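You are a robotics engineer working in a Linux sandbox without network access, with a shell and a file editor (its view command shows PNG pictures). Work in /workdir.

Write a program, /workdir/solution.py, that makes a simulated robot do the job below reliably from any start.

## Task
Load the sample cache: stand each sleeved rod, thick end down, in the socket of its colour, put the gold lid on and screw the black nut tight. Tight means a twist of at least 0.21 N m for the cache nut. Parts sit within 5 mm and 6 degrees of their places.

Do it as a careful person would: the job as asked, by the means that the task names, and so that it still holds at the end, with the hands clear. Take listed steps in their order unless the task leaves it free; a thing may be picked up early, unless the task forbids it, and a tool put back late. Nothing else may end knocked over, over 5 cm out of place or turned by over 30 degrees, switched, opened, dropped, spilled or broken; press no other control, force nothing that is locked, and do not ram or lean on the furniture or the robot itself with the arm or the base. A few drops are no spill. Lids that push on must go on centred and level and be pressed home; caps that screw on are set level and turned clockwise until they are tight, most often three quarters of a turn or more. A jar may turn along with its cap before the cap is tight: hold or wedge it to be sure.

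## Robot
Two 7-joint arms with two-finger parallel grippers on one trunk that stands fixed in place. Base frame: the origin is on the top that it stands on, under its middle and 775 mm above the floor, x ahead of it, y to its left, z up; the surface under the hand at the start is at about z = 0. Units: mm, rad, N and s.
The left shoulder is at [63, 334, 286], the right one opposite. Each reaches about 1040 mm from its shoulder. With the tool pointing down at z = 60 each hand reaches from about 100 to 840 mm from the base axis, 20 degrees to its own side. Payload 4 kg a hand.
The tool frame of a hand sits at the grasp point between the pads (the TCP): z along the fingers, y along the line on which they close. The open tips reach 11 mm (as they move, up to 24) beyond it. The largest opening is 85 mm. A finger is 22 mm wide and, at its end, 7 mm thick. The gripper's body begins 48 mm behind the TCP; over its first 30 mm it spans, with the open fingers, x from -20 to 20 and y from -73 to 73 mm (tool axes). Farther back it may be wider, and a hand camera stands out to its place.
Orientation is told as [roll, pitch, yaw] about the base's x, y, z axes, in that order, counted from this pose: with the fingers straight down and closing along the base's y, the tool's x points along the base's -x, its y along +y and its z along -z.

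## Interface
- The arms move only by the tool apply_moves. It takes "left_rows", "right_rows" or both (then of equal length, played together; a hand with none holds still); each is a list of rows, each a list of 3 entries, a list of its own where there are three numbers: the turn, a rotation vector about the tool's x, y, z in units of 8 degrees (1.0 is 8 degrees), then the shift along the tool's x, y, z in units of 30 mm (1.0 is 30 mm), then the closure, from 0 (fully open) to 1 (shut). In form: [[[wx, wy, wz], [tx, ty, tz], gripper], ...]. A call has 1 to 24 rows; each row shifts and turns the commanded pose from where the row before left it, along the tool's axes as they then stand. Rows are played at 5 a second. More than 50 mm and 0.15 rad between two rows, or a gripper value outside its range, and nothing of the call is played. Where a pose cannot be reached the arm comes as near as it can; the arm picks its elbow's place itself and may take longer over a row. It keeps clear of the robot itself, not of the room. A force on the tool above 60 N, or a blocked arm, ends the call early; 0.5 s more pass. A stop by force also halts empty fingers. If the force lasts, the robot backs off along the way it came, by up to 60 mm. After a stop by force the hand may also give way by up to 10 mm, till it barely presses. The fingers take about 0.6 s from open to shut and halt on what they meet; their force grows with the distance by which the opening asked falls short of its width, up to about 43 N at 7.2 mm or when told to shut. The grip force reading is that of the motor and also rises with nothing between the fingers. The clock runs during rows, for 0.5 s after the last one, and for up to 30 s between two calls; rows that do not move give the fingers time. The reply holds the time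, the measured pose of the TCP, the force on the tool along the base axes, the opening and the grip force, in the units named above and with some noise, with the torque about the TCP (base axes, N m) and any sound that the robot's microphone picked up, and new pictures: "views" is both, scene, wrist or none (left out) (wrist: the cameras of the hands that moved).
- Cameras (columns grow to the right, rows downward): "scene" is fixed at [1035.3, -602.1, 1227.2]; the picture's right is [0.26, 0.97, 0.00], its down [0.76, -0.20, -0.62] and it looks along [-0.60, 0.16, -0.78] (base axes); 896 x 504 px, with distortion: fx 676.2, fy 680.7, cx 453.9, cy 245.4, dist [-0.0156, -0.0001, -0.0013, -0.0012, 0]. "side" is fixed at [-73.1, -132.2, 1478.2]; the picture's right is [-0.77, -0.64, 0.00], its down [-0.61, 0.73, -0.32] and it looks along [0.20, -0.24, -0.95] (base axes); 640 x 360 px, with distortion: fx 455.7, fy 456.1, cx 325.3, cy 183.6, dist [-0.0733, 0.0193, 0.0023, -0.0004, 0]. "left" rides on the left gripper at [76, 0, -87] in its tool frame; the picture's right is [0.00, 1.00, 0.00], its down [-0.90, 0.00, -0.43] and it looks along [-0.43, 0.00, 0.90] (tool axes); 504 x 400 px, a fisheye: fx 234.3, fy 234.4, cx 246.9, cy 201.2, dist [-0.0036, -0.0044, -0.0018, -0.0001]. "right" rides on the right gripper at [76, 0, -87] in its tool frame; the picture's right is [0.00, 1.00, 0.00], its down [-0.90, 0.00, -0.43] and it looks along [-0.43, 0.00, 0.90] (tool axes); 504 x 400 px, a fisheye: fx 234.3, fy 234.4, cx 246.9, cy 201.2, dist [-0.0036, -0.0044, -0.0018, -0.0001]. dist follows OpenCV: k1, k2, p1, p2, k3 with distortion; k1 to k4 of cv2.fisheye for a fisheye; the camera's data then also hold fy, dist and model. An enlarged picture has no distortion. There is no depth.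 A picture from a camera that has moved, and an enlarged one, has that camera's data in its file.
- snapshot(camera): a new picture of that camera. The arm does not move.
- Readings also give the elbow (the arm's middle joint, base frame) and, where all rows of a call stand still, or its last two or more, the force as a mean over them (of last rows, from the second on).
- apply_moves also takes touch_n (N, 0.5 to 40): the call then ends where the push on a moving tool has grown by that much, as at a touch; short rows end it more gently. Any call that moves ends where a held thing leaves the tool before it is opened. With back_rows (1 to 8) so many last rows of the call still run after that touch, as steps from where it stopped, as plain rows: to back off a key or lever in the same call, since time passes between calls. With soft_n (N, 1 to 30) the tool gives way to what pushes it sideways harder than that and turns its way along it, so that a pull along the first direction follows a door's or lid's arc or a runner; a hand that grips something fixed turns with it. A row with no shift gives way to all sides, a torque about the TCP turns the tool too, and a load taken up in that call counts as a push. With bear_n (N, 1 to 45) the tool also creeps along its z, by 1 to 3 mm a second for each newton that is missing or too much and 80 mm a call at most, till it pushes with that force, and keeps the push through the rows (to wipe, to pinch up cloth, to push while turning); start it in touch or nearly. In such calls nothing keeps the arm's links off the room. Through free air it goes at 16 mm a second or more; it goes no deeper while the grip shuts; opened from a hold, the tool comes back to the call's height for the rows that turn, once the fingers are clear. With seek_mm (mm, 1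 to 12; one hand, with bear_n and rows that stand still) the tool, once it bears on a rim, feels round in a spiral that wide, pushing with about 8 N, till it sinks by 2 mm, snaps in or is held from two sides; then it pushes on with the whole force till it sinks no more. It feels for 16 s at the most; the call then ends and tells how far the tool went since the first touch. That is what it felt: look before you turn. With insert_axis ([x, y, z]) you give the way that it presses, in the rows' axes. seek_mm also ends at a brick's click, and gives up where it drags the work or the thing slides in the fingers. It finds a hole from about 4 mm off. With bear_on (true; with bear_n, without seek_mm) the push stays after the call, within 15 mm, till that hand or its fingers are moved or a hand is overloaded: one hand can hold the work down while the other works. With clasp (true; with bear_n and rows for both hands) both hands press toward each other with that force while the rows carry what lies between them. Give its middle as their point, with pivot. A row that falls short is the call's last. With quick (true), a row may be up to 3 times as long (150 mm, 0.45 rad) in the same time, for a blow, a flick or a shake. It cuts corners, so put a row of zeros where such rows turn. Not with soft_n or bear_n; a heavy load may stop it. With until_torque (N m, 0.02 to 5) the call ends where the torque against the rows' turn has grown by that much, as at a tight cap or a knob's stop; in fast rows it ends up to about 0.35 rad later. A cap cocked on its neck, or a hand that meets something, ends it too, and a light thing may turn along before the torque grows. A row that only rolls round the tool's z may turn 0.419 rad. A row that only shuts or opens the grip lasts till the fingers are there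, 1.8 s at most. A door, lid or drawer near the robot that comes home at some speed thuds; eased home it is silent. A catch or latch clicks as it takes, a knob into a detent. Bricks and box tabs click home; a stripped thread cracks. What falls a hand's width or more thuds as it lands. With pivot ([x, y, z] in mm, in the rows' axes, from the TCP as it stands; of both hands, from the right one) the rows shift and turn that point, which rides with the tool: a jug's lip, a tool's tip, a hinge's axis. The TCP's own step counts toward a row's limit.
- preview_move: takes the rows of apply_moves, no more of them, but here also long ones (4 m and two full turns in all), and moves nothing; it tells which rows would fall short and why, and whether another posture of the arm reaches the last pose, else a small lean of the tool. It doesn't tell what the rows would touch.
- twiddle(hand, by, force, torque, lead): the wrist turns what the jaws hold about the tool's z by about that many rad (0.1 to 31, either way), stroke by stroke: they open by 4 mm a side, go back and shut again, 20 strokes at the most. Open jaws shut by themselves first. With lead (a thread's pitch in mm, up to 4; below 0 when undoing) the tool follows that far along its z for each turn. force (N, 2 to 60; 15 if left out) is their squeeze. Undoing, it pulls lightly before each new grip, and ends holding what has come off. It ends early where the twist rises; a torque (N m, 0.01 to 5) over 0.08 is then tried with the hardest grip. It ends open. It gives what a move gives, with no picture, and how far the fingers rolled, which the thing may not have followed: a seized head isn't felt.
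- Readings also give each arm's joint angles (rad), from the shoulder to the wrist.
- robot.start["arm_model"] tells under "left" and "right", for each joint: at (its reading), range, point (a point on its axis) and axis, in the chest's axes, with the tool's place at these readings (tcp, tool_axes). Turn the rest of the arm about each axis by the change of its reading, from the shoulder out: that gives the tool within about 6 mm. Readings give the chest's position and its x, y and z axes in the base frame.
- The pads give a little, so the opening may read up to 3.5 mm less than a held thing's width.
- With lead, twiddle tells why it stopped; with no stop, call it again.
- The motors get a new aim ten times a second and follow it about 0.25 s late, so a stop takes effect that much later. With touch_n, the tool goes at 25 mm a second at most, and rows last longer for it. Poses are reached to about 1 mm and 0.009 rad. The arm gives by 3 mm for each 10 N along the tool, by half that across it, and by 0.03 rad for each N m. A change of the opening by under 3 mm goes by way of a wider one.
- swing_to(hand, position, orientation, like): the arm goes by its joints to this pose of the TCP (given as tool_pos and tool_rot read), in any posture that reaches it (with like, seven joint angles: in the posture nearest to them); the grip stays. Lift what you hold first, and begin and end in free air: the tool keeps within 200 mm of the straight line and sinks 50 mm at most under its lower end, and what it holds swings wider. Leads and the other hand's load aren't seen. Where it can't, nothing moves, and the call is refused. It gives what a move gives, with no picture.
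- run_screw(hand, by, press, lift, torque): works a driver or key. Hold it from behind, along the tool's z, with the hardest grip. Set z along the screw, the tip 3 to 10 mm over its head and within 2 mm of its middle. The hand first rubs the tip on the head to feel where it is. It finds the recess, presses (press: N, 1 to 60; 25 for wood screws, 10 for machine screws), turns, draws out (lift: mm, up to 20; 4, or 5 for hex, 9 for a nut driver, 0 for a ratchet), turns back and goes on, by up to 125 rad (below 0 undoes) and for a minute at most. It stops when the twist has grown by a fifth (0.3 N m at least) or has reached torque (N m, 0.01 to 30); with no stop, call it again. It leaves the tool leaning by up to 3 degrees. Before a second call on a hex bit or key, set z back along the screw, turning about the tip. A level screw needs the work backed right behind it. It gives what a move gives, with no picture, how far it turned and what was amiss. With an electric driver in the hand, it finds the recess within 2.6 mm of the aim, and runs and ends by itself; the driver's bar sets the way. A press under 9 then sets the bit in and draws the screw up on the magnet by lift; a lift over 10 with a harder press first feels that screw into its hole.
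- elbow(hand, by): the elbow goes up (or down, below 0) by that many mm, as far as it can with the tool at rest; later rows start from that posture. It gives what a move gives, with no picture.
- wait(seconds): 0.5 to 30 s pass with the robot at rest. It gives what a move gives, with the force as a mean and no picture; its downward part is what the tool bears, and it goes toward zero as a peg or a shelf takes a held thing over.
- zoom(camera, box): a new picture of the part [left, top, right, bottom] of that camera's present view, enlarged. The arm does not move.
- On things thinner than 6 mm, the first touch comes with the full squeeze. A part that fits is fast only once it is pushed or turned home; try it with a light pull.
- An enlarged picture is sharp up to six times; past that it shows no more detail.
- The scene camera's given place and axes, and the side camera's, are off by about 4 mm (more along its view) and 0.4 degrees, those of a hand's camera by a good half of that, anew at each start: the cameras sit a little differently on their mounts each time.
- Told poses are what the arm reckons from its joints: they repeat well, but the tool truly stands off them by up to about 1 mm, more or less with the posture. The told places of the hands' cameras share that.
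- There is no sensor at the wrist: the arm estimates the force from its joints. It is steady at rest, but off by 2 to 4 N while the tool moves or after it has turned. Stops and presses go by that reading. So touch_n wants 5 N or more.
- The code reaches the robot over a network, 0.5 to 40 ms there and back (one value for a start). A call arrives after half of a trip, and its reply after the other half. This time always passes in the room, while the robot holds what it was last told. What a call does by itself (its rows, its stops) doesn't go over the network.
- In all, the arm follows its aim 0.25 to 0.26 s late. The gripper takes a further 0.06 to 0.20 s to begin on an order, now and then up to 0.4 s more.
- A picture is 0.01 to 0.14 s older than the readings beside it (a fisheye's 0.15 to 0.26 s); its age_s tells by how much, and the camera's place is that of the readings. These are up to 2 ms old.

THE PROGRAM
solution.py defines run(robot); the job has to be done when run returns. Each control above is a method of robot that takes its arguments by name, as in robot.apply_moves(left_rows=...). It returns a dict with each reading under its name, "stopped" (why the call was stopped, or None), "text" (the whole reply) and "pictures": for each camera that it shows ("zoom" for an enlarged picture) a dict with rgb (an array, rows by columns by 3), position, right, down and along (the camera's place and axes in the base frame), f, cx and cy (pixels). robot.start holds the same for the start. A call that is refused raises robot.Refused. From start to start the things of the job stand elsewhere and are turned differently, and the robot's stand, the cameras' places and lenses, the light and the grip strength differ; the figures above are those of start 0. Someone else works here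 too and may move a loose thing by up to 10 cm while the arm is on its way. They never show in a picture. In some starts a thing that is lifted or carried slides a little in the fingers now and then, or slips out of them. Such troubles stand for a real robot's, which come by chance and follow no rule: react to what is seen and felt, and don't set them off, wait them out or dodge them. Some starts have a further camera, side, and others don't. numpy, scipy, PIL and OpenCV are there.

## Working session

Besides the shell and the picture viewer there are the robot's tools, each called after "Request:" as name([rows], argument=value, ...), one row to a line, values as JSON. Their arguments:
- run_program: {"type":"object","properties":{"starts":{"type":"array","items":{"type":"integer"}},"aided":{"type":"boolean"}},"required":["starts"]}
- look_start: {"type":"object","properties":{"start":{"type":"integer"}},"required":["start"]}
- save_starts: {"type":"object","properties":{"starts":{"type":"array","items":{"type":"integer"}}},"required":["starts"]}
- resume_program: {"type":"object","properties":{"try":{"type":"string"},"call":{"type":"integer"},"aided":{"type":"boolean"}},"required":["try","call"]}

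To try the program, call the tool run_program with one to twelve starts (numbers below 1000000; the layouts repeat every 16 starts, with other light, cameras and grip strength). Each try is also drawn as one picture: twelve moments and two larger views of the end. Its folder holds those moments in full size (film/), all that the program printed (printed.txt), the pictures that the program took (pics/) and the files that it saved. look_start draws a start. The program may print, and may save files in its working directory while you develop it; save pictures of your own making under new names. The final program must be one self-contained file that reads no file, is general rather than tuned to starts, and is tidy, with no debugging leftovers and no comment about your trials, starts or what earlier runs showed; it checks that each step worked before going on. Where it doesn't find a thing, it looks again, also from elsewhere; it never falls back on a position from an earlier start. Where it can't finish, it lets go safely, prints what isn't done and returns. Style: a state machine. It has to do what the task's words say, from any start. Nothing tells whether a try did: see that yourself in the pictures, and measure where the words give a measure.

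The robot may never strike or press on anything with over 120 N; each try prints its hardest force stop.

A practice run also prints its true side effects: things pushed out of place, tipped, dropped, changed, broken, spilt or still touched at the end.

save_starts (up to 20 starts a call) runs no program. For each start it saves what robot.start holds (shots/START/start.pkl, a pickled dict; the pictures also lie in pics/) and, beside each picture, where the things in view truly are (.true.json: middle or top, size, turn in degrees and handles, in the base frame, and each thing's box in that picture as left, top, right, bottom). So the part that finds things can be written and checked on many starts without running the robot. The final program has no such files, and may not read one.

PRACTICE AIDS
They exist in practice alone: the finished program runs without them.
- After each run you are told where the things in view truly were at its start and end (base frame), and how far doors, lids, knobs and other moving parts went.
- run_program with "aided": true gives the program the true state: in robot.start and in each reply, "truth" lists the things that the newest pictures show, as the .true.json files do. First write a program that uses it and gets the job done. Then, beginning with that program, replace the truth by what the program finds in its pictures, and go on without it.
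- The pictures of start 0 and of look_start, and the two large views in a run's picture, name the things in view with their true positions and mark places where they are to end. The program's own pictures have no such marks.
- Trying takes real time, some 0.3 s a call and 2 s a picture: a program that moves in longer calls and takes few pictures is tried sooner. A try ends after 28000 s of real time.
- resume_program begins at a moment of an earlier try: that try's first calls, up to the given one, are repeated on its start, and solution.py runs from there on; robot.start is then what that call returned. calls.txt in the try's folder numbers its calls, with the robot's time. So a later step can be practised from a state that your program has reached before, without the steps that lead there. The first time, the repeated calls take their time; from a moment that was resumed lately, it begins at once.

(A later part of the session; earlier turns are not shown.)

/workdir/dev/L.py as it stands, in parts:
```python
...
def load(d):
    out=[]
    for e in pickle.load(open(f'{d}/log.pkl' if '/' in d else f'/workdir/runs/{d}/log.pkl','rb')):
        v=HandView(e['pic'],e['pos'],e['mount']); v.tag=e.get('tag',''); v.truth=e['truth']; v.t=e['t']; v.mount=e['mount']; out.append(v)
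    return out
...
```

Request:
run_program(starts=[0,1,2,3,4,5,6,7,8,9,10,11], aided=true)

```text
start 0: the program ran to its end; ended at 263 s after 187 calls; force stops 0; side effects: none; picture: runs/015_start0/film.png
truly, at the start (base frame, mm): sleeved rod middle [460.0, -321.0, 80.0], turned 166.0 degrees; sleeved rod middle [466.0, -380.0, 80.0], turned -144.0 degrees; sleeved rod middle [454.0, -261.0, 80.0], turned 116.0 degrees; sleeved rod middle [400.0, -327.0, 80.0], turned -34.0 degrees; sleeved rod middle [472.0, -440.0, 80.0], turned -94.0 degrees; sleeved rod middle [413.0, -446.0, 80.0], turned 66.0 degrees; cache lid middle [20.0, -835.0, 14.0], turned -84.0 degrees; cache nut middle [121.0, -804.0, 9.0], turned 122.0 degrees; rod rack middle [433.0, -354.0, 21.0], turned -84.0 degrees; weighing cup middle [480.0, -560.0, 40.0], turned -90.0 degrees; soil tamper middle [240.0, -220.0, 68.0], turned -90.0 degrees; soil cup middle [620.0, -550.0, 48.0], turned -90.0 degrees; soil scoop middle [610.0, -350.0, 21.0], turned -90.0 degrees; bench scale middle [510.0, -730.0, 9.0], turned -90.0 degrees
truly, at the end (base frame, mm): sleeved rod middle [85.0, -685.0, 90.0], turned 78.0 degrees; sleeved rod middle [120.0, -665.0, 90.0], turned -167.0 degrees; sleeved rod middle [120.0, -625.0, 90.0], turned -46.0 degrees; sleeved rod middle [85.0, -605.0, 90.0], turned -120.0 degrees; sleeved rod middle [51.0, -625.0, 90.0], turned -109.0 degrees; sleeved rod middle [50.0, -665.0, 90.0], turned -66.0 degrees; cache lid middle [20.0, -835.0, 14.0], turned -84.0 degrees; cache nut middle [121.0, -804.0, 9.0], turned 122.0 degrees; sample cache middle [85.0, -645.0, 98.0], turned -90.0 degrees; tote lid middle [901.0, 191.0, 123.0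], turned -84.0 degrees; tote lid middle [902.0, 197.0, 110.0], turned -84.0 degrees
truly, parts that move: bench scale tare button slides from 0 (shut) to 2 (open) mm: -0 at the start, -0 to -0 on the way, -0 at the end
scenario 0 [('rod', 0, 'lift', 10)]
SEAT_ROD was interrupted: the held thing left the tool
The rod is not in the fingers.
BACK_OFF was interrupted: the arm fell short of its aim
Not done: the lid is not on; the nut is not on; the nut is not tight.

start 1: the program ran to its end; ended at 87 s after 72 calls; force stops 0; side effects: none; picture: runs/015_start1/film.png
truly, at the start (base frame, mm): sleeved rod middle [496.0, -257.0, 80.0], turned 143.0 degrees; sleeved rod middle [478.0, -315.0, 80.0], turned -167.0 degrees; sleeved rod middle [513.0, -200.0, 80.0], turned 93.0 degrees; sleeved rod middle [438.0, -240.0, 80.0], turned -57.0 degrees; sleeved rod middle [461.0, -372.0, 80.0], turned -117.0 degrees; sleeved rod middle [404.0, -355.0, 80.0], turned 43.0 degrees; cache lid middle [34.0, -836.0, 14.0], turned 104.0 degrees; cache nut middle [148.0, -756.0, 9.0], turned -169.0 degrees; weighing cup middle [480.0, -560.0, 40.0], turned -90.0 degrees; soil cup middle [620.0, -550.0, 48.0], turned -90.0 degrees; jar lid middle [750.0, -470.0, 89.0], turned -86.0 degrees; jar lid middle [758.0, -565.0, 89.0], turned -78.0 degrees; soil scoop middle [610.0, -350.0, 21.0], turned -90.0 degrees; rod rack middle [458.0, -277.0, 21.0], turned -107.0 degrees; bench scale middle [510.0, -730.0, 9.0], turned -90.0 degrees; jar lid middle [758.0, -375.0, 89.0], turned -94.0 degrees
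truly, at the end (base frame, mm): sleeved rod middle [496.0, -257.0, 80.0], turned 143.0 degrees; sleeved rod middle [478.0, -315.0, 80.0], turned -167.0 degrees; sleeved rod middle [513.0, -200.0, 80.0], turned 93.0 degrees; sleeved rod middle [438.0, -240.0, 80.0], turned -57.0 degrees; sleeved rod middle [461.0, -372.0, 80.0], turned -117.0 degrees; sleeved rod middle [403.0, -355.0, 80.0], turned 39.0 degrees; cache lid middle [34.0, -836.0, 14.0], turned 104.0 degrees; cache nut middle [148.0, -756.0, 9.0], turned -169.0 degrees; sample cache middle [85.0, -645.0, 98.0], turned -90.0 degrees; tote lid middle [901.0, 192.0, 123.0], turned -84.0 degrees; tote lid middle [902.0, 197.0, 110.0], turned -84.0 degrees
truly, parts that move: bench scale tare button slides from 0 (shut) to 2 (open) mm: -0 at the start, -0 to -0 on the way, -0 at the end
scenario 1 [('rod', 0, 'lift', 60)]
SEAT_ROD was interrupted: the held thing left the tool
The rod is not in the fingers.
Not done: the red rod is not in its socket; the yellow rod is not in its socket; the green rod is not in its socket; the blue rod is not in its socket; the white rod is not in its socket; the black rod is not in its socket; the lid is not on; the nut is not on; the nut is not tight.

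start 2: the program ran to its end; ended at 121 s after 93 calls; force stops 0; side effects: none; picture: runs/015_start2/film.png
truly, at the start (base frame, mm): sleeved rod middle [501.0, -301.0, 80.0], turned 156.0 degrees; sleeved rod middle [497.0, -361.0, 80.0], turned -154.0 degrees; sleeved rod middle [505.0, -241.0, 80.0], turned 106.0 degrees; sleeved rod middle [441.0, -297.0, 80.0], turned -44.0 degrees; sleeved rod middle [493.0, -420.0, 80.0], turned -104.0 degrees; sleeved rod middle [433.0, -417.0, 80.0], turned 56.0 degrees; cache lid middle [36.0, -797.0, 14.0], turned -99.0 degrees; cache nut middle [144.0, -781.0, 9.0], turned -123.0 degrees; weighing cup middle [480.0, -560.0, 40.0], turned -90.0 degrees; jar lid middle [750.0, -280.0, 89.0], turned -102.0 degrees; rod rack middle [469.0, -329.0, 21.0], turned -94.0 degrees; soil cup middle [620.0, -550.0, 48.0], turned -90.0 degrees; sample jar middle [750.0, -280.0, 47.0], turned -102.0 degrees; soil scoop middle [610.0, -350.0, 21.0], turned -90.0 degrees; soil tamper middle [240.0, -220.0, 68.0], turned -90.0 degrees; bench scale middle [510.0, -730.0, 9.0], turned -90.0 degrees
truly, at the end (base frame, mm): sleeved rod middle [501.0, -301.0, 80.0], turned 156.0 degrees; sleeved rod middle [497.0, -361.0, 80.0], turned -154.0 degrees; sleeved rod middle [505.0, -241.0, 80.0], turned 106.0 degrees; sleeved rod middle [441.0, -297.0, 80.0], turned -44.0 degrees; sleeved rod middle [493.0, -421.0, 80.0], turned -109.0 degrees; sleeved rod middle [50.0, -665.0, 90.0], turned -85.0 degrees; cache lid middle [36.0, -797.0, 14.0], turned -99.0 degrees; cache nut middle [144.0, -781.0, 9.0], turned -123.0 degrees; tote lid middle [901.0, 191.0, 123.0], turned -84.0 degrees; tote lid middle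 [902.0, 197.0, 110.0], turned -84.0 degrees; sample cache middle [85.0, -645.0, 98.0], turned -90.0 degrees; stock tote middle [902.0, 197.0, 52.0], turned -84.0 degrees
truly, parts that move: bench scale tare button slides from 0 (shut) to 2 (open) mm: -0 at the start, -0 to -0 on the way, -0 at the end
scenario 2 [('rod', 1, 'lift', 140)]
SEAT_ROD was interrupted: the held thing left the tool
The rod is not in the fingers.
Not done: the red rod is not in its socket; the yellow rod is not in its socket; the green rod is not in its socket; the white rod is not in its socket; the black rod is not in its socket; the lid is not on; the nut is not on; the nut is not tight.

start 3: the program ran to its end; ended at 2 s after 7 calls; force stops 0; side effects: none; picture: runs/015_start3/film.png
truly, at the start (base frame, mm): sleeved rod middle [423.0, -219.0, 80.0], turned -178.0 degrees; sleeved rod middle [445.0, -275.0, 80.0], turned -128.0 degrees; sleeved rod middle [400.0, -163.0, 80.0], turned 132.0 degrees; sleeved rod middle [367.0, -242.0, 80.0], turned -18.0 degrees; sleeved rod middle [468.0, -330.0, 80.0], turned -78.0 degrees; sleeved rod middle [412.0, -353.0, 80.0], turned 82.0 degrees; cache lid middle [-14.0, -835.0, 14.0], turned -145.0 degrees; cache nut middle [117.0, -809.0, 9.0], turned 169.0 degrees; weighing cup middle [480.0, -560.0, 40.0], turned -90.0 degrees; rod rack middle [406.0, -258.0, 21.0], turned -68.0 degrees; jar lid middle [750.0, -280.0, 89.0], turned -102.0 degrees; sample jar middle [750.0, -280.0, 47.0], turned -102.0 degrees; soil scoop middle [610.0, -350.0, 21.0], turned -90.0 degrees; soil cup middle [620.0, -550.0, 48.0], turned -90.0 degrees; soil tamper middle [240.0, -220.0, 68.0], turned -90.0 degrees;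 jar lid middle [758.0, -375.0, 89.0], turned -94.0 degrees
truly, at the end (base frame, mm): sleeved rod middle [423.0, -219.0, 80.0], turned -178.0 degrees; sleeved rod middle [445.0, -275.0, 80.0], turned -128.0 degrees; sleeved rod middle [400.0, -163.0, 80.0], turned 132.0 degrees; sleeved rod middle [367.0, -242.0, 80.0], turned -18.0 degrees; sleeved rod middle [468.0, -330.0, 80.0], turned -78.0 degrees; sleeved rod middle [412.0, -353.0, 80.0], turned 82.0 degrees; cache lid middle [-14.0, -835.0, 14.0], turned -145.0 degrees; cache nut middle [117.0, -809.0, 9.0], turned 169.0 degrees; weighing cup middle [480.0, -560.0, 40.0], turned -90.0 degrees; soil cup middle [620.0, -550.0, 48.0], turned -90.0 degrees; rod rack middle [406.0, -258.0, 21.0], turned -68.0 degrees; jar lid middle [750.0, -280.0, 89.0], turned -102.0 degrees; bench scale middle [510.0, -730.0, 9.0], turned -90.0 degrees; soil tamper middle [240.0, -220.0, 68.0], turned -90.0 degrees; soil scoop middle [610.0, -350.0, 21.0], turned -90.0 degrees; bench scale tare button middle [424.0, -785.0, 19.0], slid to -0.0 (shut 0.0, open 2.0)
truly, parts that move: bench scale tare button slides from 0 (shut) to 2 (open) mm: -0 at the start, -0 to -0 on the way, -0 at the end
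scenario 3 [('rod', 0, 'carry', 10)]
PARK_OTHER_ARM was interrupted: the arm fell short of its aim
BACK_OFF was interrupted: -0.003529411764705781 is not a number from 0 to 1
BACK_OFF was interrupted: -0.003529411764705781 is not a number from 0 to 1
BACK_OFF was interrupted: -0.003529411764705781 is not a number from 0 to 1
Giving up at BACK_OFF.
WITHDRAW was interrupted: -0.003529411764705781 is not a number from 0 to 1
WITHDRAW was interrupted: -0.003529411764705781 is not a number from 0 to 1
WITHDRAW was interrupted: -0.003529411764705781 is not a number from 0 to 1
Giving up at WITHDRAW.
Not done: the red rod is not in its socket; the yellow rod is not in its socket; the green rod is not in its socket; the blue rod is not in its socket; the white rod is not in its socket; the black rod is not in its socket; the lid is not on; the nut is not on; the nut is not tight.

start 4: the program ran to its end; ended at 92 s after 75 calls; force stops 0; side effects: none; picture: runs/015_start4/film.png
truly, at the start (base frame, mm): sleeved rod middle [420.0, -236.0, 80.0], turned 177.0 degrees; sleeved rod middle [437.0, -293.0, 80.0], turned -133.0 degrees; sleeved rod middle [403.0, -178.0, 80.0], turned 127.0 degrees; sleeved rod middle [363.0, -253.0, 80.0], turned -23.0 degrees; sleeved rod middle [454.0, -351.0, 80.0], turned -83.0 degrees; sleeved rod middle [397.0, -368.0, 80.0], turned 77.0 degrees; cache lid middle [39.0, -815.0, 14.0], turned 3.0 degrees; cache nut middle [153.0, -840.0, 9.0], turned -144.0 degrees; weighing cup middle [480.0, -560.0, 40.0], turned -90.0 degrees; soil cup middle [620.0, -550.0, 48.0], turned -90.0 degrees; bench scale middle [510.0, -730.0, 9.0], turned -90.0 degrees; bench scale tare button middle [424.0, -785.0,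 19.0], slid to -0.0 (shut 0.0, open 2.0); jar lid middle [758.0, -565.0, 89.0], turned -78.0 degrees; jar lid middle [750.0, -470.0, 89.0], turned -86.0 degrees; sample jar middle [758.0, -565.0, 47.0], turned -78.0 degrees; gravel cup middle [760.0, -680.0, 45.0], turned -90.0 degrees
truly, at the end (base frame, mm): sleeved rod middle [420.0, -236.0, 80.0], turned 177.0 degrees; sleeved rod middle [437.0, -293.0, 80.0], turned -133.0 degrees; sleeved rod middle [403.0, -178.0, 80.0], turned 127.0 degrees; sleeved rod middle [363.0, -253.0, 80.0], turned -23.0 degrees; sleeved rod middle [454.0, -351.0, 80.0], turned -83.0 degrees; sleeved rod middle [403.0, -440.0, 10.0], turned 150.0 degrees; cache lid middle [39.0, -815.0, 14.0], turned 3.0 degrees; cache nut middle [153.0, -840.0, 9.0], turned -144.0 degrees; sample cache middle [85.0, -645.0, 98.0], turned -90.0 degrees; tote lid middle [901.0, 191.0, 123.0], turned -84.0 degrees; tote lid middle [902.0, 197.0, 110.0], turned -84.0 degrees
truly, parts that move: bench scale tare button slides from 0 (shut) to 2 (open) mm: -0 at the start, -0 to -0 on the way, -0 at the end
scenario 4 [('rod', 0, 'carry', 100)]
SEAT_ROD was interrupted: the held thing left the tool
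The rod is not in the fingers.
Not done: the red rod is not in its socket; the yellow rod is not in its socket; the green rod is not in its socket; the blue rod is not in its socket; the white rod is not in its socket; the black rod is not in its socket; the lid is not on; the nut is not on; the nut is not tight.

start 5: the program ran to its end; ended at 116 s after 88 calls; force stops 0; side effects: none; picture: runs/015_start5/film.png
truly, at the start (base frame, mm): sleeved rod middle [478.0, -210.0, 80.0], turned 156.0 degrees; sleeved rod middle [474.0, -270.0, 80.0], turned -154.0 degrees; sleeved rod middle [483.0, -151.0, 80.0], turned 106.0 degrees; sleeved rod middle [418.0, -206.0, 80.0], turned -44.0 degrees; sleeved rod middle [470.0, -330.0, 80.0], turned -104.0 degrees; sleeved rod middle [410.0, -326.0, 80.0], turned 56.0 degrees; cache lid middle [33.0, -724.0, 14.0], turned -89.0 degrees; cache nut middle [148.0, -682.0, 9.0], turned -89.0 degrees; soil tamper middle [240.0, -120.0, 68.0], turned -90.0 degrees; bench scale tare button middle [424.0, -685.0, 19.0], slid to -0.0 (shut 0.0, open 2.0); weighing cup middle [480.0, -460.0, 40.0], turned -90.0 degrees; bench scale middle [510.0, -630.0, 9.0], turned -90.0 degrees; soil cup middle [620.0, -450.0, 48.0], turned -90.0 degrees; rod rack middle [446.0, -238.0, 21.0], turned -94.0 degrees; jar lid middle [758.0, -465.0, 89.0], turned -78.0 degrees; gravel cup middle [760.0, -580.0, 45.0], turned -90.0 degrees
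truly, at the end (base frame, mm): sleeved rod middle [478.0, -210.0, 80.0], turned 156.0 degrees; sleeved rod middle [474.0, -270.0, 80.0], turned -154.0 degrees; sleeved rod middle [483.0, -151.0, 80.0], turned 106.0 degrees; sleeved rod middle [418.0, -206.0, 80.0], turned -44.0 degrees; sleeved rod middle [90.0, -316.0, 10.0], turned -67.0 degrees; sleeved rod middle [50.0, -564.0, 90.0], turned -95.0 degrees; cache lid middle [33.0, -724.0, 14.0], turned -89.0 degrees; cache nut middle [148.0, -682.0, 9.0], turned -89.0 degrees; tote lid middle [901.0, 292.0, 123.0], turned -84.0 degrees; tote lid middle [902.0, 297.0, 110.0], turned -84.0 degrees
truly, parts that move: bench scale tare button slides from 0 (shut) to 2 (open) mm: -0 at the start, -0 to -0 on the way, -0 at the end
scenario 5 [('rod', 1, 'carry', 200)]
SEAT_ROD was interrupted: the held thing left the tool
The rod is not in the fingers.
Not done: the red rod is not in its socket; the yellow rod is not in its socket; the green rod is not in its socket; the white rod is not in its socket; the black rod is not in its socket; the lid is not on; the nut is not on; the nut is not tight.

start 6: the program ran to its end; ended at 160 s after 114 calls; force stops 0; side effects: none; picture: runs/015_start6/film.png
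truly, at the start (base frame, mm): sleeved rod middle [465.0, -319.0, 80.0], turned -177.0 degrees; sleeved rod middle [488.0, -374.0, 80.0], turned -127.0 degrees; sleeved rod middle [441.0, -264.0, 80.0], turned 133.0 degrees; sleeved rod middle [409.0, -342.0, 80.0], turned -17.0 degrees; sleeved rod middle [511.0, -429.0, 80.0], turned -77.0 degrees; sleeved rod middle [456.0, -453.0, 80.0], turned 83.0 degrees; cache lid middle [-11.0, -822.0, 14.0], turned 154.0 degrees; cache nut middle [102.0, -805.0, 9.0], turned 170.0 degrees; weighing cup middle [480.0, -560.0, 40.0], turned -90.0 degrees; soil tamper middle [240.0, -220.0, 68.0], turned -90.0 degrees; rod rack middle [449.0, -358.0, 21.0], turned -67.0 degrees; soil cup middle [620.0, -550.0, 48.0], turned -90.0 degrees; bench scale middle [510.0, -730.0, 9.0], turned -90.0 degrees; bench scale tare button middle [424.0, -785.0, 19.0], slid to -0.0 (shut 0.0, open 2.0); sample cache middle [85.0, -645.0, 98.0], turned -90.0 degrees
truly, at the end (base frame, mm): sleeved rod middle [465.0, -319.0, 80.0], turned -177.0 degrees; sleeved rod middle [488.0, -374.0, 80.0], turned -127.0 degrees; sleeved rod middle [441.0, -264.0, 80.0], turned 133.0 degrees; sleeved rod middle [85.0, -605.0, 90.0], turned -103.0 degrees; sleeved rod middle [133.0, -489.0, 10.0], turned -137.0 degrees; sleeved rod middle [50.0, -665.0, 90.0], turned -50.0 degrees; cache lid middle [-11.0, -822.0, 14.0], turned 154.0 degrees; cache nut middle [102.0, -805.0, 9.0], turned 170.0 degrees; sample cache middle [85.0, -645.0, 98.0], turned -90.0 degrees
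truly, parts that move: bench scale tare button slides from 0 (shut) to 2 (open) mm: -0 at the start, -0 to -0 on the way, -0 at the end
scenario 6 [('rod', 2, 'carry', 300)]
SEAT_ROD was interrupted: the held thing left the tool
The rod is not in the fingers.
Not done: the yellow rod is not in its socket; the green rod is not in its socket; the white rod is not in its socket; the black rod is not in its socket; the lid is not on; the nut is not on; the nut is not tight.

start 7: the program ran to its end; ended at 120 s after 92 calls; force stops 0; side effects: rod white on the floor; picture: runs/015_start7/film.png
truly, at the start (base frame, mm): sleeved rod middle [462.0, -260.0, 80.0], turned 172.0 degrees; sleeved rod middle [475.0, -319.0, 80.0], turned -138.0 degrees; sleeved rod middle [450.0, -201.0, 80.0], turned 122.0 degrees; sleeved rod middle [404.0, -272.0, 80.0], turned -28.0 degrees; sleeved rod middle [487.0, -378.0, 80.0], turned -88.0 degrees; sleeved rod middle [428.0, -390.0, 80.0], turned 72.0 degrees; cache lid middle [25.0, -807.0, 14.0], turned 47.0 degrees; cache nut middle [151.0, -791.0, 9.0], turned 112.0 degrees; weighing cup middle [480.0, -560.0, 40.0], turned -90.0 degrees; soil cup middle [620.0, -550.0, 48.0], turned -90.0 degrees; rod rack middle [439.0, -296.0, 21.0], turned -78.0 degrees; jar lid middle [750.0, -470.0, 89.0], turned -86.0 degrees; soil scoop middle [610.0, -350.0, 21.0], turned -90.0 degrees; bench scale middle [510.0, -730.0, 9.0], turned -90.0 degrees; jar lid middle [758.0, -565.0, 89.0], turned -78.0 degrees; sample jar middle [750.0, -470.0, 47.0], turned -86.0 degrees
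truly, at the end (base frame, mm): sleeved rod middle [462.0, -260.0, 80.0], turned 172.0 degrees; sleeved rod middle [475.0, -319.0, 80.0], turned -138.0 degrees; sleeved rod middle [450.0, -201.0, 80.0], turned 122.0 degrees; sleeved rod middle [404.0, -272.0, 80.0], turned -28.0 degrees; sleeved rod middle [-207.0, -702.0, -765.0], turned -148.0 degrees; sleeved rod middle [50.0, -665.0, 90.0], turned -68.0 degrees; cache lid middle [25.0, -807.0, 14.0], turned 47.0 degrees; cache nut middle [151.0, -791.0, 9.0], turned 112.0 degrees; sample cache middle [85.0, -645.0, 98.0], turned -90.0 degrees; tote lid middle [901.0, 192.0, 123.0], turned -84.0 degrees; tote lid middle [902.0, 197.0, 110.0], turned -84.0 degrees
truly, parts that move: bench scale tare button slides from 0 (shut) to 2 (open) mm: -0 at the start, -0 to -0 on the way, -0 at the end
scenario 7 [('rod', 1, 'down', 330)]
SEAT_ROD was interrupted: the held thing left the tool
The rod is not in the fingers.
Not done: the red rod is not in its socket; the yellow rod is not in its socket; the green rod is not in its socket; the white rod is not in its socket; the black rod is not in its socket; the lid is not on; the nut is not on; the nut is not tight.

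start 8: the program ran to its end; ended at 518 s after 234 calls; force stops 0; side effects: none; picture: runs/015_start8/film.png
truly, at the start (base frame, mm): sleeved rod middle [492.0, -178.0, 80.0], turned 155.0 degrees; sleeved rod middle [487.0, -238.0, 80.0], turned -155.0 degrees; sleeved rod middle [497.0, -118.0, 80.0], turned 105.0 degrees; sleeved rod middle [432.0, -173.0, 80.0], turned -45.0 degrees; sleeved rod middle [482.0, -297.0, 80.0], turned -105.0 degrees; sleeved rod middle [422.0, -292.0, 80.0], turned 55.0 degrees; cache lid middle [33.0, -708.0, 14.0], turned -76.0 degrees; cache nut middle [140.0, -735.0, 9.0], turned -40.0 degrees; weighing cup middle [480.0, -460.0, 40.0], turned -90.0 degrees; soil cup middle [620.0, -450.0, 48.0], turned -90.0 degrees; bench scale middle [510.0, -630.0, 9.0], turned -90.0 degrees; bench scale tare button middle [424.0, -685.0, 19.0], slid to -0.0 (shut 0.0, open 2.0); jar lid middle [758.0, -465.0, 89.0], turned -78.0 degrees; rod rack middle [459.0, -205.0, 21.0], turned -95.0 degrees; soil tamper middle [240.0, -120.0, 68.0], turned -90.0 degrees; jar lid middle [750.0, -370.0, 89.0], turned -86.0 degrees
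truly, at the end (base frame, mm): sleeved rod middle [85.0, -585.0, 90.0], turned 46.0 degrees; sleeved rod middle [120.0, -565.0, 90.0], turned 163.0 degrees; sleeved rod middle [119.0, -525.0, 90.0], turned -70.0 degrees; sleeved rod middle [85.0, -505.0, 90.0], turned -158.0 degrees; sleeved rod middle [51.0, -525.0, 90.0], turned -140.0 degrees; sleeved rod middle [50.0, -565.0, 90.0], turned -101.0 degrees; cache lid middle [84.0, -546.0, 169.0], turned -60.0 degrees; cache nut middle [85.0, -545.0, 190.0], turned -64.0 degrees; sample cache middle [85.0, -545.0, 98.0], turned -90.0 degrees; tote lid middle [901.0, 292.0, 123.0], turned -84.0 degrees; tote lid middle [902.0, 297.0, 110.0], turned -84.0 degrees; stock tote middle [902.0, 297.0, 52.0], turned -84.0 degrees
truly, parts that move: bench scale tare button slides from 0 (shut) to 2 (open) mm: -0 at the start, -0 to -0 on the way, -0 at the end
scenario 8 [('lid', 0, 'lift', 150), ('nut', 0, 'lift', 100)]
SEAT_LID was interrupted: the held thing left the tool
The lid is not in the fingers.
START_NUT was interrupted: the held thing left the tool
The nut is not in the fingers.
The cache is loaded and shut.

start 9: the program ran to its end; ended at 302 s after 208 calls; force stops 1, the hardest at 60 N; side effects: none; picture: runs/015_start9/film.png
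truly, at the start (base frame, mm): sleeved rod middle [457.0, -249.0, 80.0], turned 167.0 degrees; sleeved rod middle [464.0, -308.0, 80.0], turned -143.0 degrees; sleeved rod middle [450.0, -189.0, 80.0], turned 117.0 degrees; sleeved rod middle [398.0, -256.0, 80.0], turned -33.0 degrees; sleeved rod middle [471.0, -368.0, 80.0], turned -93.0 degrees; sleeved rod middle [411.0, -375.0, 80.0], turned 67.0 degrees; cache lid middle [-13.0, -829.0, 14.0], turned 78.0 degrees; cache nut middle [115.0, -786.0, 9.0], turned 37.0 degrees; weighing cup middle [480.0, -560.0, 40.0], turned -90.0 degrees; bench scale tare button middle [424.0, -785.0, 19.0], slid to -0.0 (shut 0.0, open 2.0); bench scale middle [510.0, -730.0, 9.0], turned -90.0 degrees; soil cup middle [620.0, -550.0, 48.0], turned -90.0 degrees; rod rack middle [431.0, -282.0, 21.0], turned -83.0 degrees; jar lid middle [758.0, -565.0, 89.0], turned -78.0 degrees; soil tamper middle [240.0, -220.0, 68.0], turned -90.0 degrees; gravel cup middle [760.0, -680.0, 45.0], turned -90.0 degrees
truly, at the end (base frame, mm): sleeved rod middle [84.0, -685.0, 90.0], turned 65.0 degrees; sleeved rod middle [120.0, -665.0, 90.0], turned -176.0 degrees; sleeved rod middle [119.0, -625.0, 90.0], turned -53.0 degrees; sleeved rod middle [85.0, -605.0, 90.0], turned -135.0 degrees; sleeved rod middle [50.0, -625.0, 90.0], turned -118.0 degrees; sleeved rod middle [50.0, -665.0, 90.0], turned -74.0 degrees; cache lid middle [85.0, -645.0, 169.0], turned 124.0 degrees; cache nut middle [107.0, -738.0, 9.0], turned 27.0 degrees; sample cache middle [85.0, -645.0, 98.0], turned -90.0 degrees; tote lid middle [901.0, 191.0, 123.0], turned -84.0 degrees; tote lid middle [902.0, 197.0, 110.0], turned -84.0 degrees
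truly, parts that move: bench scale tare button slides from 0 (shut) to 2 (open) mm: -0 at the start, -0 to -0 on the way, -0 at the end
scenario 9 [('lid', 0, 'carry', 10), ('nut', 0, 'carry', 10)]
SEAT_LID was interrupted: the held thing left the tool
The lid is not in the fingers.
START_NUT was interrupted: the held thing left the tool
The nut is not in the fingers.
PICK_NUT was interrupted: stopped in row 8 (right hand): the force on the tool passed its limit at 60 N (the readings are from after the stop); the commanded pose is now the measured one
PICK_NUT was interrupted: the arm fell short of its aim
BACK_OFF was interrupted: the arm fell short of its aim
Giving up at BACK_OFF.
Not done: the nut is not on; the nut is not tight.

start 10: the program ran to its end; ended at 314 s after 223 calls; force stops 0; side effects: none; picture: runs/015_start10/film.png
truly, at the start (base frame, mm): sleeved rod middle [484.0, -250.0, 80.0], turned 172.0 degrees; sleeved rod middle [496.0, -308.0, 80.0], turned -138.0 degrees; sleeved rod middle [472.0, -191.0, 80.0], turned 122.0 degrees; sleeved rod middle [425.0, -262.0, 80.0], turned -28.0 degrees; sleeved rod middle [508.0, -367.0, 80.0], turned -88.0 degrees; sleeved rod middle [449.0, -379.0, 80.0], turned 72.0 degrees; cache lid middle [29.0, -809.0, 14.0], turned 175.0 degrees; cache nut middle [151.0, -803.0, 9.0], turned 59.0 degrees; weighing cup middle [480.0, -560.0, 40.0], turned -90.0 degrees; rod rack middle [461.0, -285.0, 21.0], turned -78.0 degrees; soil tamper middle [240.0, -220.0, 68.0], turned -90.0 degrees; soil cup middle [620.0, -550.0, 48.0], turned -90.0 degrees; bench scale middle [510.0, -730.0, 9.0], turned -90.0 degrees; bench scale tare button middle [424.0, -785.0, 19.0], slid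 to -0.0 (shut 0.0, open 2.0); jar lid middle [750.0, -280.0, 89.0], turned -102.0 degrees
truly, at the end (base frame, mm): sleeved rod middle [85.0, -685.0, 90.0], turned 71.0 degrees; sleeved rod middle [119.0, -665.0, 90.0], turned -171.0 degrees; sleeved rod middle [119.0, -625.0, 90.0], turned -47.0 degrees; sleeved rod middle [85.0, -605.0, 90.0], turned -129.0 degrees; sleeved rod middle [50.0, -625.0, 90.0], turned -114.0 degrees; sleeved rod middle [50.0, -665.0, 90.0], turned -72.0 degrees; cache lid middle [85.0, -645.0, 169.0], turned -155.0 degrees; cache nut middle [151.0, -803.0, 9.0], turned 59.0 degrees; sample cache middle [85.0, -645.0, 98.0], turned -90.0 degrees; tote lid middle [901.0, 191.0, 123.0], turned -84.0 degrees; tote lid middle [902.0, 197.0, 110.0], turned -84.0 degrees; bench scale tare button middle [424.0, -785.0, 19.0], slid to -0.0 (shut 0.0, open 2.0)
truly, parts that move: bench scale tare button slides from 0 (shut) to 2 (open) mm: -0 at the start, -0 to -0 on the way, -0 at the end
scenario 10 [('lid', 0, 'down', 250), ('nut', 0, 'down', 250)]
SEAT_LID was interrupted: the held thing left the tool
The lid is not in the fingers.
Giving up at PICK_LID.
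Not done: the lid is not on; the nut is not on; the nut is not tight.

start 11: the program ran to its end; ended at 494 s after 226 calls; force stops 0; side effects: none; picture: runs/015_start11/film.png
truly, at the start (base frame, mm): sleeved rod middle [470.0, -330.0, 80.0], turned 167.0 degrees; sleeved rod middle [478.0, -390.0, 80.0], turned -143.0 degrees; sleeved rod middle [463.0, -271.0, 80.0], turned 117.0 degrees; sleeved rod middle [411.0, -338.0, 80.0], turned -33.0 degrees; sleeved rod middle [485.0, -449.0, 80.0], turned -93.0 degrees; sleeved rod middle [426.0, -457.0, 80.0], turned 67.0 degrees; cache lid middle [-13.0, -847.0, 14.0], turned 9.0 degrees; cache nut middle [146.0, -817.0, 9.0], turned -50.0 degrees; weighing cup middle [480.0, -560.0, 40.0], turned -90.0 degrees; bench scale middle [510.0, -730.0, 9.0], turned -90.0 degrees; bench scale tare button middle [424.0, -785.0, 19.0], slid to -0.0 (shut 0.0, open 2.0); soil cup middle [620.0, -550.0, 48.0], turned -90.0 degrees; rod rack middle [444.0, -364.0, 21.0], turned -83.0 degrees; jar lid middle [758.0, -565.0, 89.0], turned -78.0 degrees; jar lid middle [750.0, -470.0, 89.0], turned -86.0 degrees; soil tamper middle [240.0, -220.0, 68.0], turned -90.0 degrees
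truly, at the end (base frame, mm): sleeved rod middle [85.0, -685.0, 90.0], turned 77.0 degrees; sleeved rod middle [120.0, -665.0, 90.0], turned -164.0 degrees; sleeved rod middle [119.0, -625.0, 90.0], turned -42.0 degrees; sleeved rod middle [85.0, -605.0, 90.0], turned -120.0 degrees; sleeved rod middle [51.0, -625.0, 90.0], turned -107.0 degrees; sleeved rod middle [50.0, -665.0, 90.0], turned -67.0 degrees; cache lid middle [85.0, -645.0, 169.0], turned 39.0 degrees; cache nut middle [85.0, -645.0, 190.0], turned -116.0 degrees; sample cache middle [85.0, -645.0, 98.0], turned -90.0 degrees; tote lid middle [901.0, 192.0, 123.0], turned -84.0 degrees; tote lid middle [902.0, 197.0, 110.0], turned -84.0 degrees
truly, parts that move: bench scale tare button slides from 0 (shut) to 2 (open) mm: -0 at the start, -0 to -0 on the way, -0 at the end
scenario 11 [('nut', 0, 'carry', 70)]
START_NUT was interrupted: the held thing left the tool
The nut is not in the fingers.
The cache is loaded and shut.
```

```bash
cd /workdir && for n in 0 1 2 4 5 6 7 8 9 10 11; do echo == $n; grep -E "INJECT|TRUTH" runs/015_start$n/notes.txt | cut -c1-200; done; cat runs/015_start3/trace.txt | cut -c1-700; python3 - <<'E'
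import pickle
for n in range(20):
    s=pickle.load(open(f'/workdir/shots/{n}/start.pkl','rb'))
    print(n,s['left_tool_pos'],s['left_tool_rot'],s['left_joint angles'],'|',s['right_joint angles'])
E
```

```text
== 0
[49 58s] INJECT ('rod', 0, 'lift', 10) [412.8, -446.7, 253.3] []
[55 66s] TRUTH {}
== 1
[46 55s] INJECT ('rod', 0, 'lift', 60) [403.3, -354.4, 288.4] []
[52 63s] TRUTH {}
[72 87s] TRUTH {}
== 2
[67 88s] INJECT ('rod', 1, 'lift', 140) [492.9, -419.7, 360.4] ['heard: thud']
[73 97s] TRUTH {}
[93 121s] TRUTH {}
== 4
[49 60s] INJECT ('rod', 0, 'carry', 100) [288.7, -467.3, 359.8] ['heard: thud']
[55 69s] TRUTH {'[403.0, -440.0, 10.0]': (150.0, 92)}
[75 92s] TRUTH {'[403.0, -440.0, 10.0]': (150.0, 92)}
== 5
[62 84s] INJECT ('rod', 1, 'carry', 200) [190.1, -461.6, 359.5] ['heard: thud']
[68 93s] TRUTH {'[90.0, -316.0, 10.0]': (-67.0, 92)}
[88 116s] TRUTH {'[90.0, -316.0, 10.0]': (-67.0, 92)}
== 6
[88 128s] INJECT ('rod', 2, 'carry', 300) [157.3, -579.7, 360.1] ['heard: thud']
[94 137s] TRUTH {'[133.0, -489.0, 10.0]': (-137.0, 92)}
[114 160s] TRUTH {'[133.0, -489.0, 10.0]': (-137.0, 92)}
== 7
[66 88s] INJECT ('rod', 1, 'down', 330) [50.4, -624.9, 244.4] ['heard: thud']
[72 96s] TRUTH {'[-207.0, -702.0, -765.0]': (-148.0, 92)}
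[92 119s] TRUTH {'[-207.0, -702.0, -765.0]': (-148.0, 92)}
== 8
[156 234s] INJECT ('lid', 0, 'lift', 150) [39.0, -674.2, 259.7] ['heard: thud']
[162 241s] TRUTH {'[38.0, -706.0, 14.0]': (-83.0, 0)}
[193 283s] INJECT ('nut', 0, 'lift', 100) [141.6, -734.9, 220.7] []
[199 290s] TRUTH {'[93.0, -752.0, 9.0]': (-38.0, 0)}
== 9
[148 219s] INJECT ('lid', 0, 'carry', 10) [25.8, -717.1, 259.9] ['heard: thud']
[154 226s] TRUTH {'[3.0, -777.0, 14.0]': (92.0, 0)}
[187 270s] INJECT ('nut', 0, 'carry', 10) [97.3, -678.5, 260.0] ['heard: thud']
[193 276s] TRUTH {'[107.0, -738.0, 9.0]': (27.0, 0)}
== 10
[160 234s] INJECT ('lid', 0, 'down', 250) [85.2, -645.2, 244.7] []
[166 241s] TRUTH {'[85.0, -645.0, 169.0]': (-155.0, 0)}
== 11
[180 258s] INJECT ('nut', 0, 'carry', 70) [107.8, -676.4, 260.6] ['heard: thud']
[186 265s] TRUTH {'[128.0, -753.0, 9.0]': (-69.0, 0)}
1 apply_moves {'left_rows': 19} 1.5 [382.1, -497.4, 308.2] [0.0, 0.0, 0.0] F [-0.8, 0.2, -0.1] T [0.01, -0.13, 0.01] w 85.3 0.0 q [0.016, 0.148, 0.585, 1.716, -0.084, 1.304, -2.557] left hand out of reach, approached as far as the arm can: row 3 (row 3: joint 6 at its end (1 is at the shoulder); short by 16.0 mm and 0.0 rad) / left joints allow a turn about the tool's z of: [0.524, -5.411]
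0 [459.6, -6.7, 362.3] [-0.002, -0.002, -0.002] [0.707, 0.517, 0.017, 0.988, -0.009, 1.634, 2.452] | [-0.049, 0.031, 0.372, 1.744, -0.012, 1.368, -2.719]
1 [457.8, -40.9, 362.1] [0.0, 0.0, 0.0] [0.557, 0.621, -0.452, 0.866, 0.26, 1.7, 2.243] | [0.148, 0.38, 0.881, 1.342, -0.291, 1.552, -2.44]
2 [539.5, -64.4, 285.2] [0.0, 0.0, 0.0] [0.707, 0.817, 0.066, 0.686, -0.049, 1.639, 2.477] | [-0.005, 0.166, 0.585, 1.573, -0.093, 1.433, -2.545]
3 [535.2, -92.1, 257.8] [0.0, 0.0, 0.0] [0.747, 0.867, 0.073, 0.67, -0.056, 1.604, 2.44] | [0.016, 0.148, 0.585, 1.716, -0.084, 1.304, -2.557]
4 [456.7, -55.4, 361.8] [0.002, 0.0, 0.0] [0.583, 0.651, -0.469, 0.817, 0.283, 1.723, 2.218] | [-0.335, 0.457, 0.389, 1.459, -0.176, 1.257, -2.398]
5 [371.8, -58.6, 325.3] [-0.002, 0.0, 0.0] [0.934, 0.454, 0.072, 1.21, -0.031, 1.478, 2.274] | [-0.34, 0.363, 0.4, 1.407, -0.141, 1.4, -2.402]
6 [368.9, -70.4, 341.7] [0.005, 0.002, 0.0] [0.414, 0.681, -1.096, 1.098, 0.595, 1.674, 1.806] | [-0.25, 0.082, 0.367, 1.649, -0.033, 1.415, -2.52]
7 [459.6, -11.1, 362.2] [0.0, 0.0, 0.0] [0.684, 0.529, -0.038, 0.97, 0.019, 1.641, 2.424] | [0.019, 0.415, 0.646, 1.548, -0.258, 1.265, -2.478]
8 [457.9, -44.7, 362.3] [0.0, 0.0, 0.0] [0.81, 0.588, 0.131, 0.869, -0.073, 1.688, 2.431] | [0.073, 0.347, 0.71, 1.52, -0.229, 1.36, -2.485]
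9 [453.3, -80.1, 361.6] [0.0, 0.0, 0.002] [0.827, 0.658, 0.065, 0.744, -0.038, 1.74, 2.356] | [-0.457, 0.456, 0.438, 1.37, -0.19, 1.356, -2.244]
10 [454.2, -74.7, 354.2] [-0.002, -0.002, -0.002] [0.867, 0.642, 0.176, 0.799, -0.106, 1.705, 2.403] | [-0.34, 0.18, 0.367, 1.491, -0.065, 1.484, -2.435]
11 [456.4, -48.0, 362.0] [0.002, 0.0, 0.004] [0.592, 0.628, -0.408, 0.843, 0.239, 1.709, 2.244] | [-0.511, 0.398, 0.251, 1.45, -0.099, 1.306, -2.37]
12 [456.8, -50.1, 362.3] [0.0, 0.0, 0.0] [0.915, 0.604, 0.358, 0.859, -0.202, 1.705, 2.498] | [-0.504, 0.403, 0.251, 1.454, -0.103, 1.295, -2.375]
13 [459.4, -19.3, 362.5] [0.0, 0.0, 0.0] [0.761, 0.541, 0.093, 0.949, -0.047, 1.653, 2.456] | [-0.485, 0.396, 0.278, 1.405, -0.108, 1.356, -2.375]
14 [452.1, -82.6, 334.6] [0.0, 0.0, -0.001] [0.878, 0.651, 0.171, 0.846, -0.105, 1.649, 2.393] | [-0.295, 0.424, 0.438, 1.424, -0.182, 1.33, -2.402]
15 [372.5, -47.1, 351.2] [0.0, 0.0, -0.001] [0.88, 0.431, 0.005, 1.164, -0.002, 1.548, 2.269] | [-0.248, 0.293, 0.475, 1.478, -0.134, 1.403, -2.414]
16 [459.7, -11.3, 362.4] [-0.002, 0.0, 0.0] [0.763, 0.525, 0.119, 0.976, -0.059, 1.642, 2.477] | [0.3, 0.349, 0.949, 1.447, -0.283, 1.489, -2.498]
17 [457.0, -50.3, 362.4] [0.0, 0.0, 0.0] [0.593, 0.632, -0.408, 0.838, 0.239, 1.709, 2.246] | [-0.281, 0.356, 0.525, 1.335, -0.176, 1.496, -2.349]
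18 [458.4, -38.6, 361.9] [0.0, 0.0, 0.0] [0.794, 0.576, 0.11, 0.888, -0.059, 1.679, 2.433] | [0.197, 0.342, 0.815, 1.539, -0.251, 1.37, -2.501]
19 [459.3, -21.2, 362.0] [0.0, 0.0, -0.002] [0.737, 0.545, 0.035, 0.942, -0.017, 1.655, 2.435] | [0.223, 0.272, 0.766, 1.674, -0.197, 1.274, -2.559]
```

```bash
cd /workdir && tail -22 runs/015_start9/notes.txt | cut -c1-220; tail -12 runs/015_start9/trace.txt | cut -c1-420; echo; grep -n -i "short\|reach" runs/015_start0/trace.txt | cut -c1-500
```

```text
[167 242s]     fit_hold (0.77, [-0.07 -0.26 10.19 -0.   -0.01])
[169 247s]     lower True [  84.5 -645.6  192.1] foot [  84.47 -645.24  154.91]
[170 247s]     fit_hold (0.67, [-0.16 -0.18  9.78 -0.   -0.01])
[174 252s]     fit_upright (0.70, [  84.56 -645.5   155.53])
[174 252s]     height_on_stud 155.53
[174 252s] PICK_NUT 
[178 256s]     find_rings (0.98, [ 115.25 -785.68    0.  ])
[180 259s]     fit_upright (0.90, [ 115.9  -785.66    0.  ])
[185 266s]     lower False [ 114.9 -785.3   25.4]
[186 267s] START_NUT 
[187 270s] INJECT ('nut', 0, 'carry', 10) [97.3, -678.5, 260.0] ['heard: thud']
[188 271s] BACK_OFF 
[193 276s] TRUTH {'[107.0, -738.0, 9.0]': (27.0, 0)}
[193 276s] PICK_NUT 
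[197 281s]     find_rings (0.97, [ 106.25 -738.28    0.  ])
[198 283s]    > apply_moves  [105.1, -737.4, 75.9] [0.4, 0.12, 0.07] 53.8 stops so far: 1, the hardest at 60 N / stopped in row 8 (right hand): the force on the tool passed its limit at 60 N (the readings are from after 
[198 283s] BACK_OFF 
[200 288s] PICK_NUT 
[204 292s]     find_rings (0.97, [ 106.25 -738.28    0.  ])
[205 295s] BACK_OFF 
[207 300s] WITHDRAW 
[208 302s] END ['black', 'blue', 'green', 'lid', 'red', 'rods', 'white', 'yellow']
191 wait {'seconds': 3} 276.5 [97.3, -678.5, 260.0] [0.004, -0.002, 1.717] F [-1.3, 0.3, -1.1] T [0.02, -0.25, 0.09] w 26.1 0.0 q [-0.682, 0.201, 0.939, 1.871, -0.173, 1.157, 0.258] 
194 apply_moves {'right_rows': 7} 278.5 [113.6, -769.3, 360.2] [0.0, 0.002, 1.691] F [0.0, -0.1, -1.3] T [0.07, 0.02, -0.18] w 53.8 0.0 q [-0.859, 0.384, 0.915, 1.339, -0.302, 1.56, 0.29] 
196 apply_moves {'right_rows': 7} 280.7 [98.8, -702.7, 260.3] [-0.004, 0.002, 1.799] F [-0.8, -1.3, 0.6] T [0.26, -0.2, -0.01] w 53.8 0.1 q [-0.77, 0.264, 0.892, 1.801, -0.225, 1.182, 0.389] 
198 apply_moves {'right_rows': 10} 282.9 [105.1, -737.4, 75.9] [0.0, -0.147, 1.796] F [0.4, -0.8, 4.9] T [0.4, 0.12, 0.07] w 53.8 0.1 q [-1.019, 0.719, 0.663, 1.815, -0.482, 0.937, 0.569] stops so far: 1, the hardest at 60 N / stopped in row 8 (right hand): the force on the tool passed its limit at 60 N (the readings are from after the stop); the commanded pose is now the measured one
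199 apply_moves {'right_rows': 1} 283.6 [105.1, -737.4, 75.9] [0.0, -0.147, 1.796] F [0.2, -0.2, 4.4] T [0.28, 0.04, 0.07] w 53.8 0.1 q [-1.019, 0.717, 0.663, 1.817, -0.483, 0.935, 0.569] stops so far: 1, the hardest at 60 N
200 apply_moves {'right_rows': 22} 288.5 [104.6, -736.9, 259.6] [-0.002, -0.141, 1.796] F [-2.2, 0.0, -1.2] T [0.12, -0.26, -0.15] w 53.8 0.0 q [-0.935, 0.449, 0.777, 1.562, -0.269, 1.395, 0.403] stops so far: 1, the hardest at 60 N
201 apply_moves {'right_rows': 6} 290.2 [104.3, -721.7, 359.7] [0.0, 0.003, 1.683] F [-2.2, 1.1, -1.5] T [0.0, -0.29, 0.0] w 53.8 0.0 q [-0.817, 0.229, 0.836, 1.494, -0.171, 1.491, 0.195] stops so far: 1, the hardest at 60 N
203 apply_moves {'right_rows': 6} 292.1 [98.1, -703.2, 259.7] [0.0, -0.002, 1.796] F [-0.5, 0.9, -0.5] T [-0.16, -0.12, -0.07] w 53.8 0.1 q [-0.838, 0.25, 0.796, 1.799, -0.194, 1.173, 0.347] stops so far: 1, the hardest at 60 N
205 apply_moves {'right_rows': 10} 294.7 [105.4, -741.0, 74.4] [0.003, -0.148, 1.796] F [-2.0, 3.4, 35.8] T [1.12, 0.14, -0.01] w 53.8 0.0 q [-1.058, 0.714, 0.602, 1.801, -0.436, 0.923, 0.52] stops so far: 1, the hardest at 60 N
206 apply_moves {'right_rows': 1} 295.4 [105.4, -741.1, 74.4] [0.003, -0.148, 1.796] F [-1.7, 3.7, 35.7] T [1.11, 0.21, -0.01] w 53.8 0.0 q [-1.058, 0.714, 0.602, 1.801, -0.436, 0.925, 0.518] stops so far: 1, the hardest at 60 N
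207 apply_moves {'right_rows': 22} 300.4 [105.7, -736.0, 244.2] [0.002, -0.125, 1.794] F [0.0, -0.6, -1.9] T [0.18, -0.04, -0.15] w 53.8 0.0 q [-0.955, 0.442, 0.73, 1.611, -0.257, 1.325, 0.386] stops so far: 1, the hardest at 60 N
208 apply_moves {'right_rows': 6} 302.1 [105.2, -736.2, 359.9] [0.002, -0.125, 1.794] F [-0.8, -0.4, -0.7] T [0.08, -0.22, -0.14] w 53.8 0.0 q [-0.962, 0.367, 0.749, 1.325, -0.202, 1.662, 0.335] stops so far: 1, the hardest at 60 N

3:4 elbow {'hand': 'right', 'by': 300} 9.2 [121.0, -678.4, 359.4] [-0.002, 0.0, 1.744] F [-0.2, 1.5, -3.2] T [-0.36, 0.07, -0.1] w 85.3 0.0 q [0.665, -0.185, 1.918, 1.613, 0.173, 1.466, -0.157] right hand out of reach, approached as far as the arm can: row 1
9:18 elbow {'hand': 'right', 'by': 300} 24.8 [12.5, -654.3, 260.2] [0.0, 0.0, -3.056] F [-0.6, 2.5, -4.7] T [-0.86, 0.13, -0.31] w 85.3 0.1 q [0.284, -0.237, 1.841, 1.937, 0.251, 1.152, 1.546] right hand out of reach, approached as far as the arm can: row 1
37:64 apply_moves {'right_rows': 9} 78.9 [544.3, -97.3, 360.7] [-0.009, 0.004, -2.686] F [-1.4, 0.8, -0.4] T [-0.13, -0.3, 0.1] w 26.0 0.0 q [3.061, -0.929, 1.508, 0.955, 1.042, 1.96, -0.55] right hand out of reach, approached as far as the arm can: row 6 (row 6: joint 1 at its end (1 is at the shoulder); short by 19.0 mm and 0.017 rad)
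39:66 elbow {'hand': 'right', 'by': 300} 80.7 [544.2, -97.4, 361.1] [-0.009, 0.005, -2.686] F [-0.7, 0.3, -0.8] T [-0.04, -0.27, -0.03] w 26.0 0.0 q [3.058, -0.852, 1.681, 0.956, 0.901, 1.878, -0.487] right hand out of reach, approached as far as the arm can: row 1
46:76 elbow {'hand': 'right', 'by': 300} 99.2 [48.8, -623.6, 359.3] [0.002, 0.002, 2.618] F [0.3, -1.2, -1.2] T [0.11, -0.06, 0.04] w 15.5 42.8 q [-0.447, -0.148, 1.026, 1.759, 0.126, 1.457, 0.93] right hand out of reach, approached as far as the arm can: row 1
80:125 elbow {'hand': 'right', 'by': 300} 176.6 [86.1, -605.3, 360.3] [0.0, 0.002, 1.576] F [-0.3, -0.5, 0.0] T [0.34, 0.05, 0.06] w 15.5 42.5 q [-0.414, -0.19, 0.887, 1.792, 0.147, 1.47, -0.29] right hand out of reach, approached as far as the arm can: row 1
```

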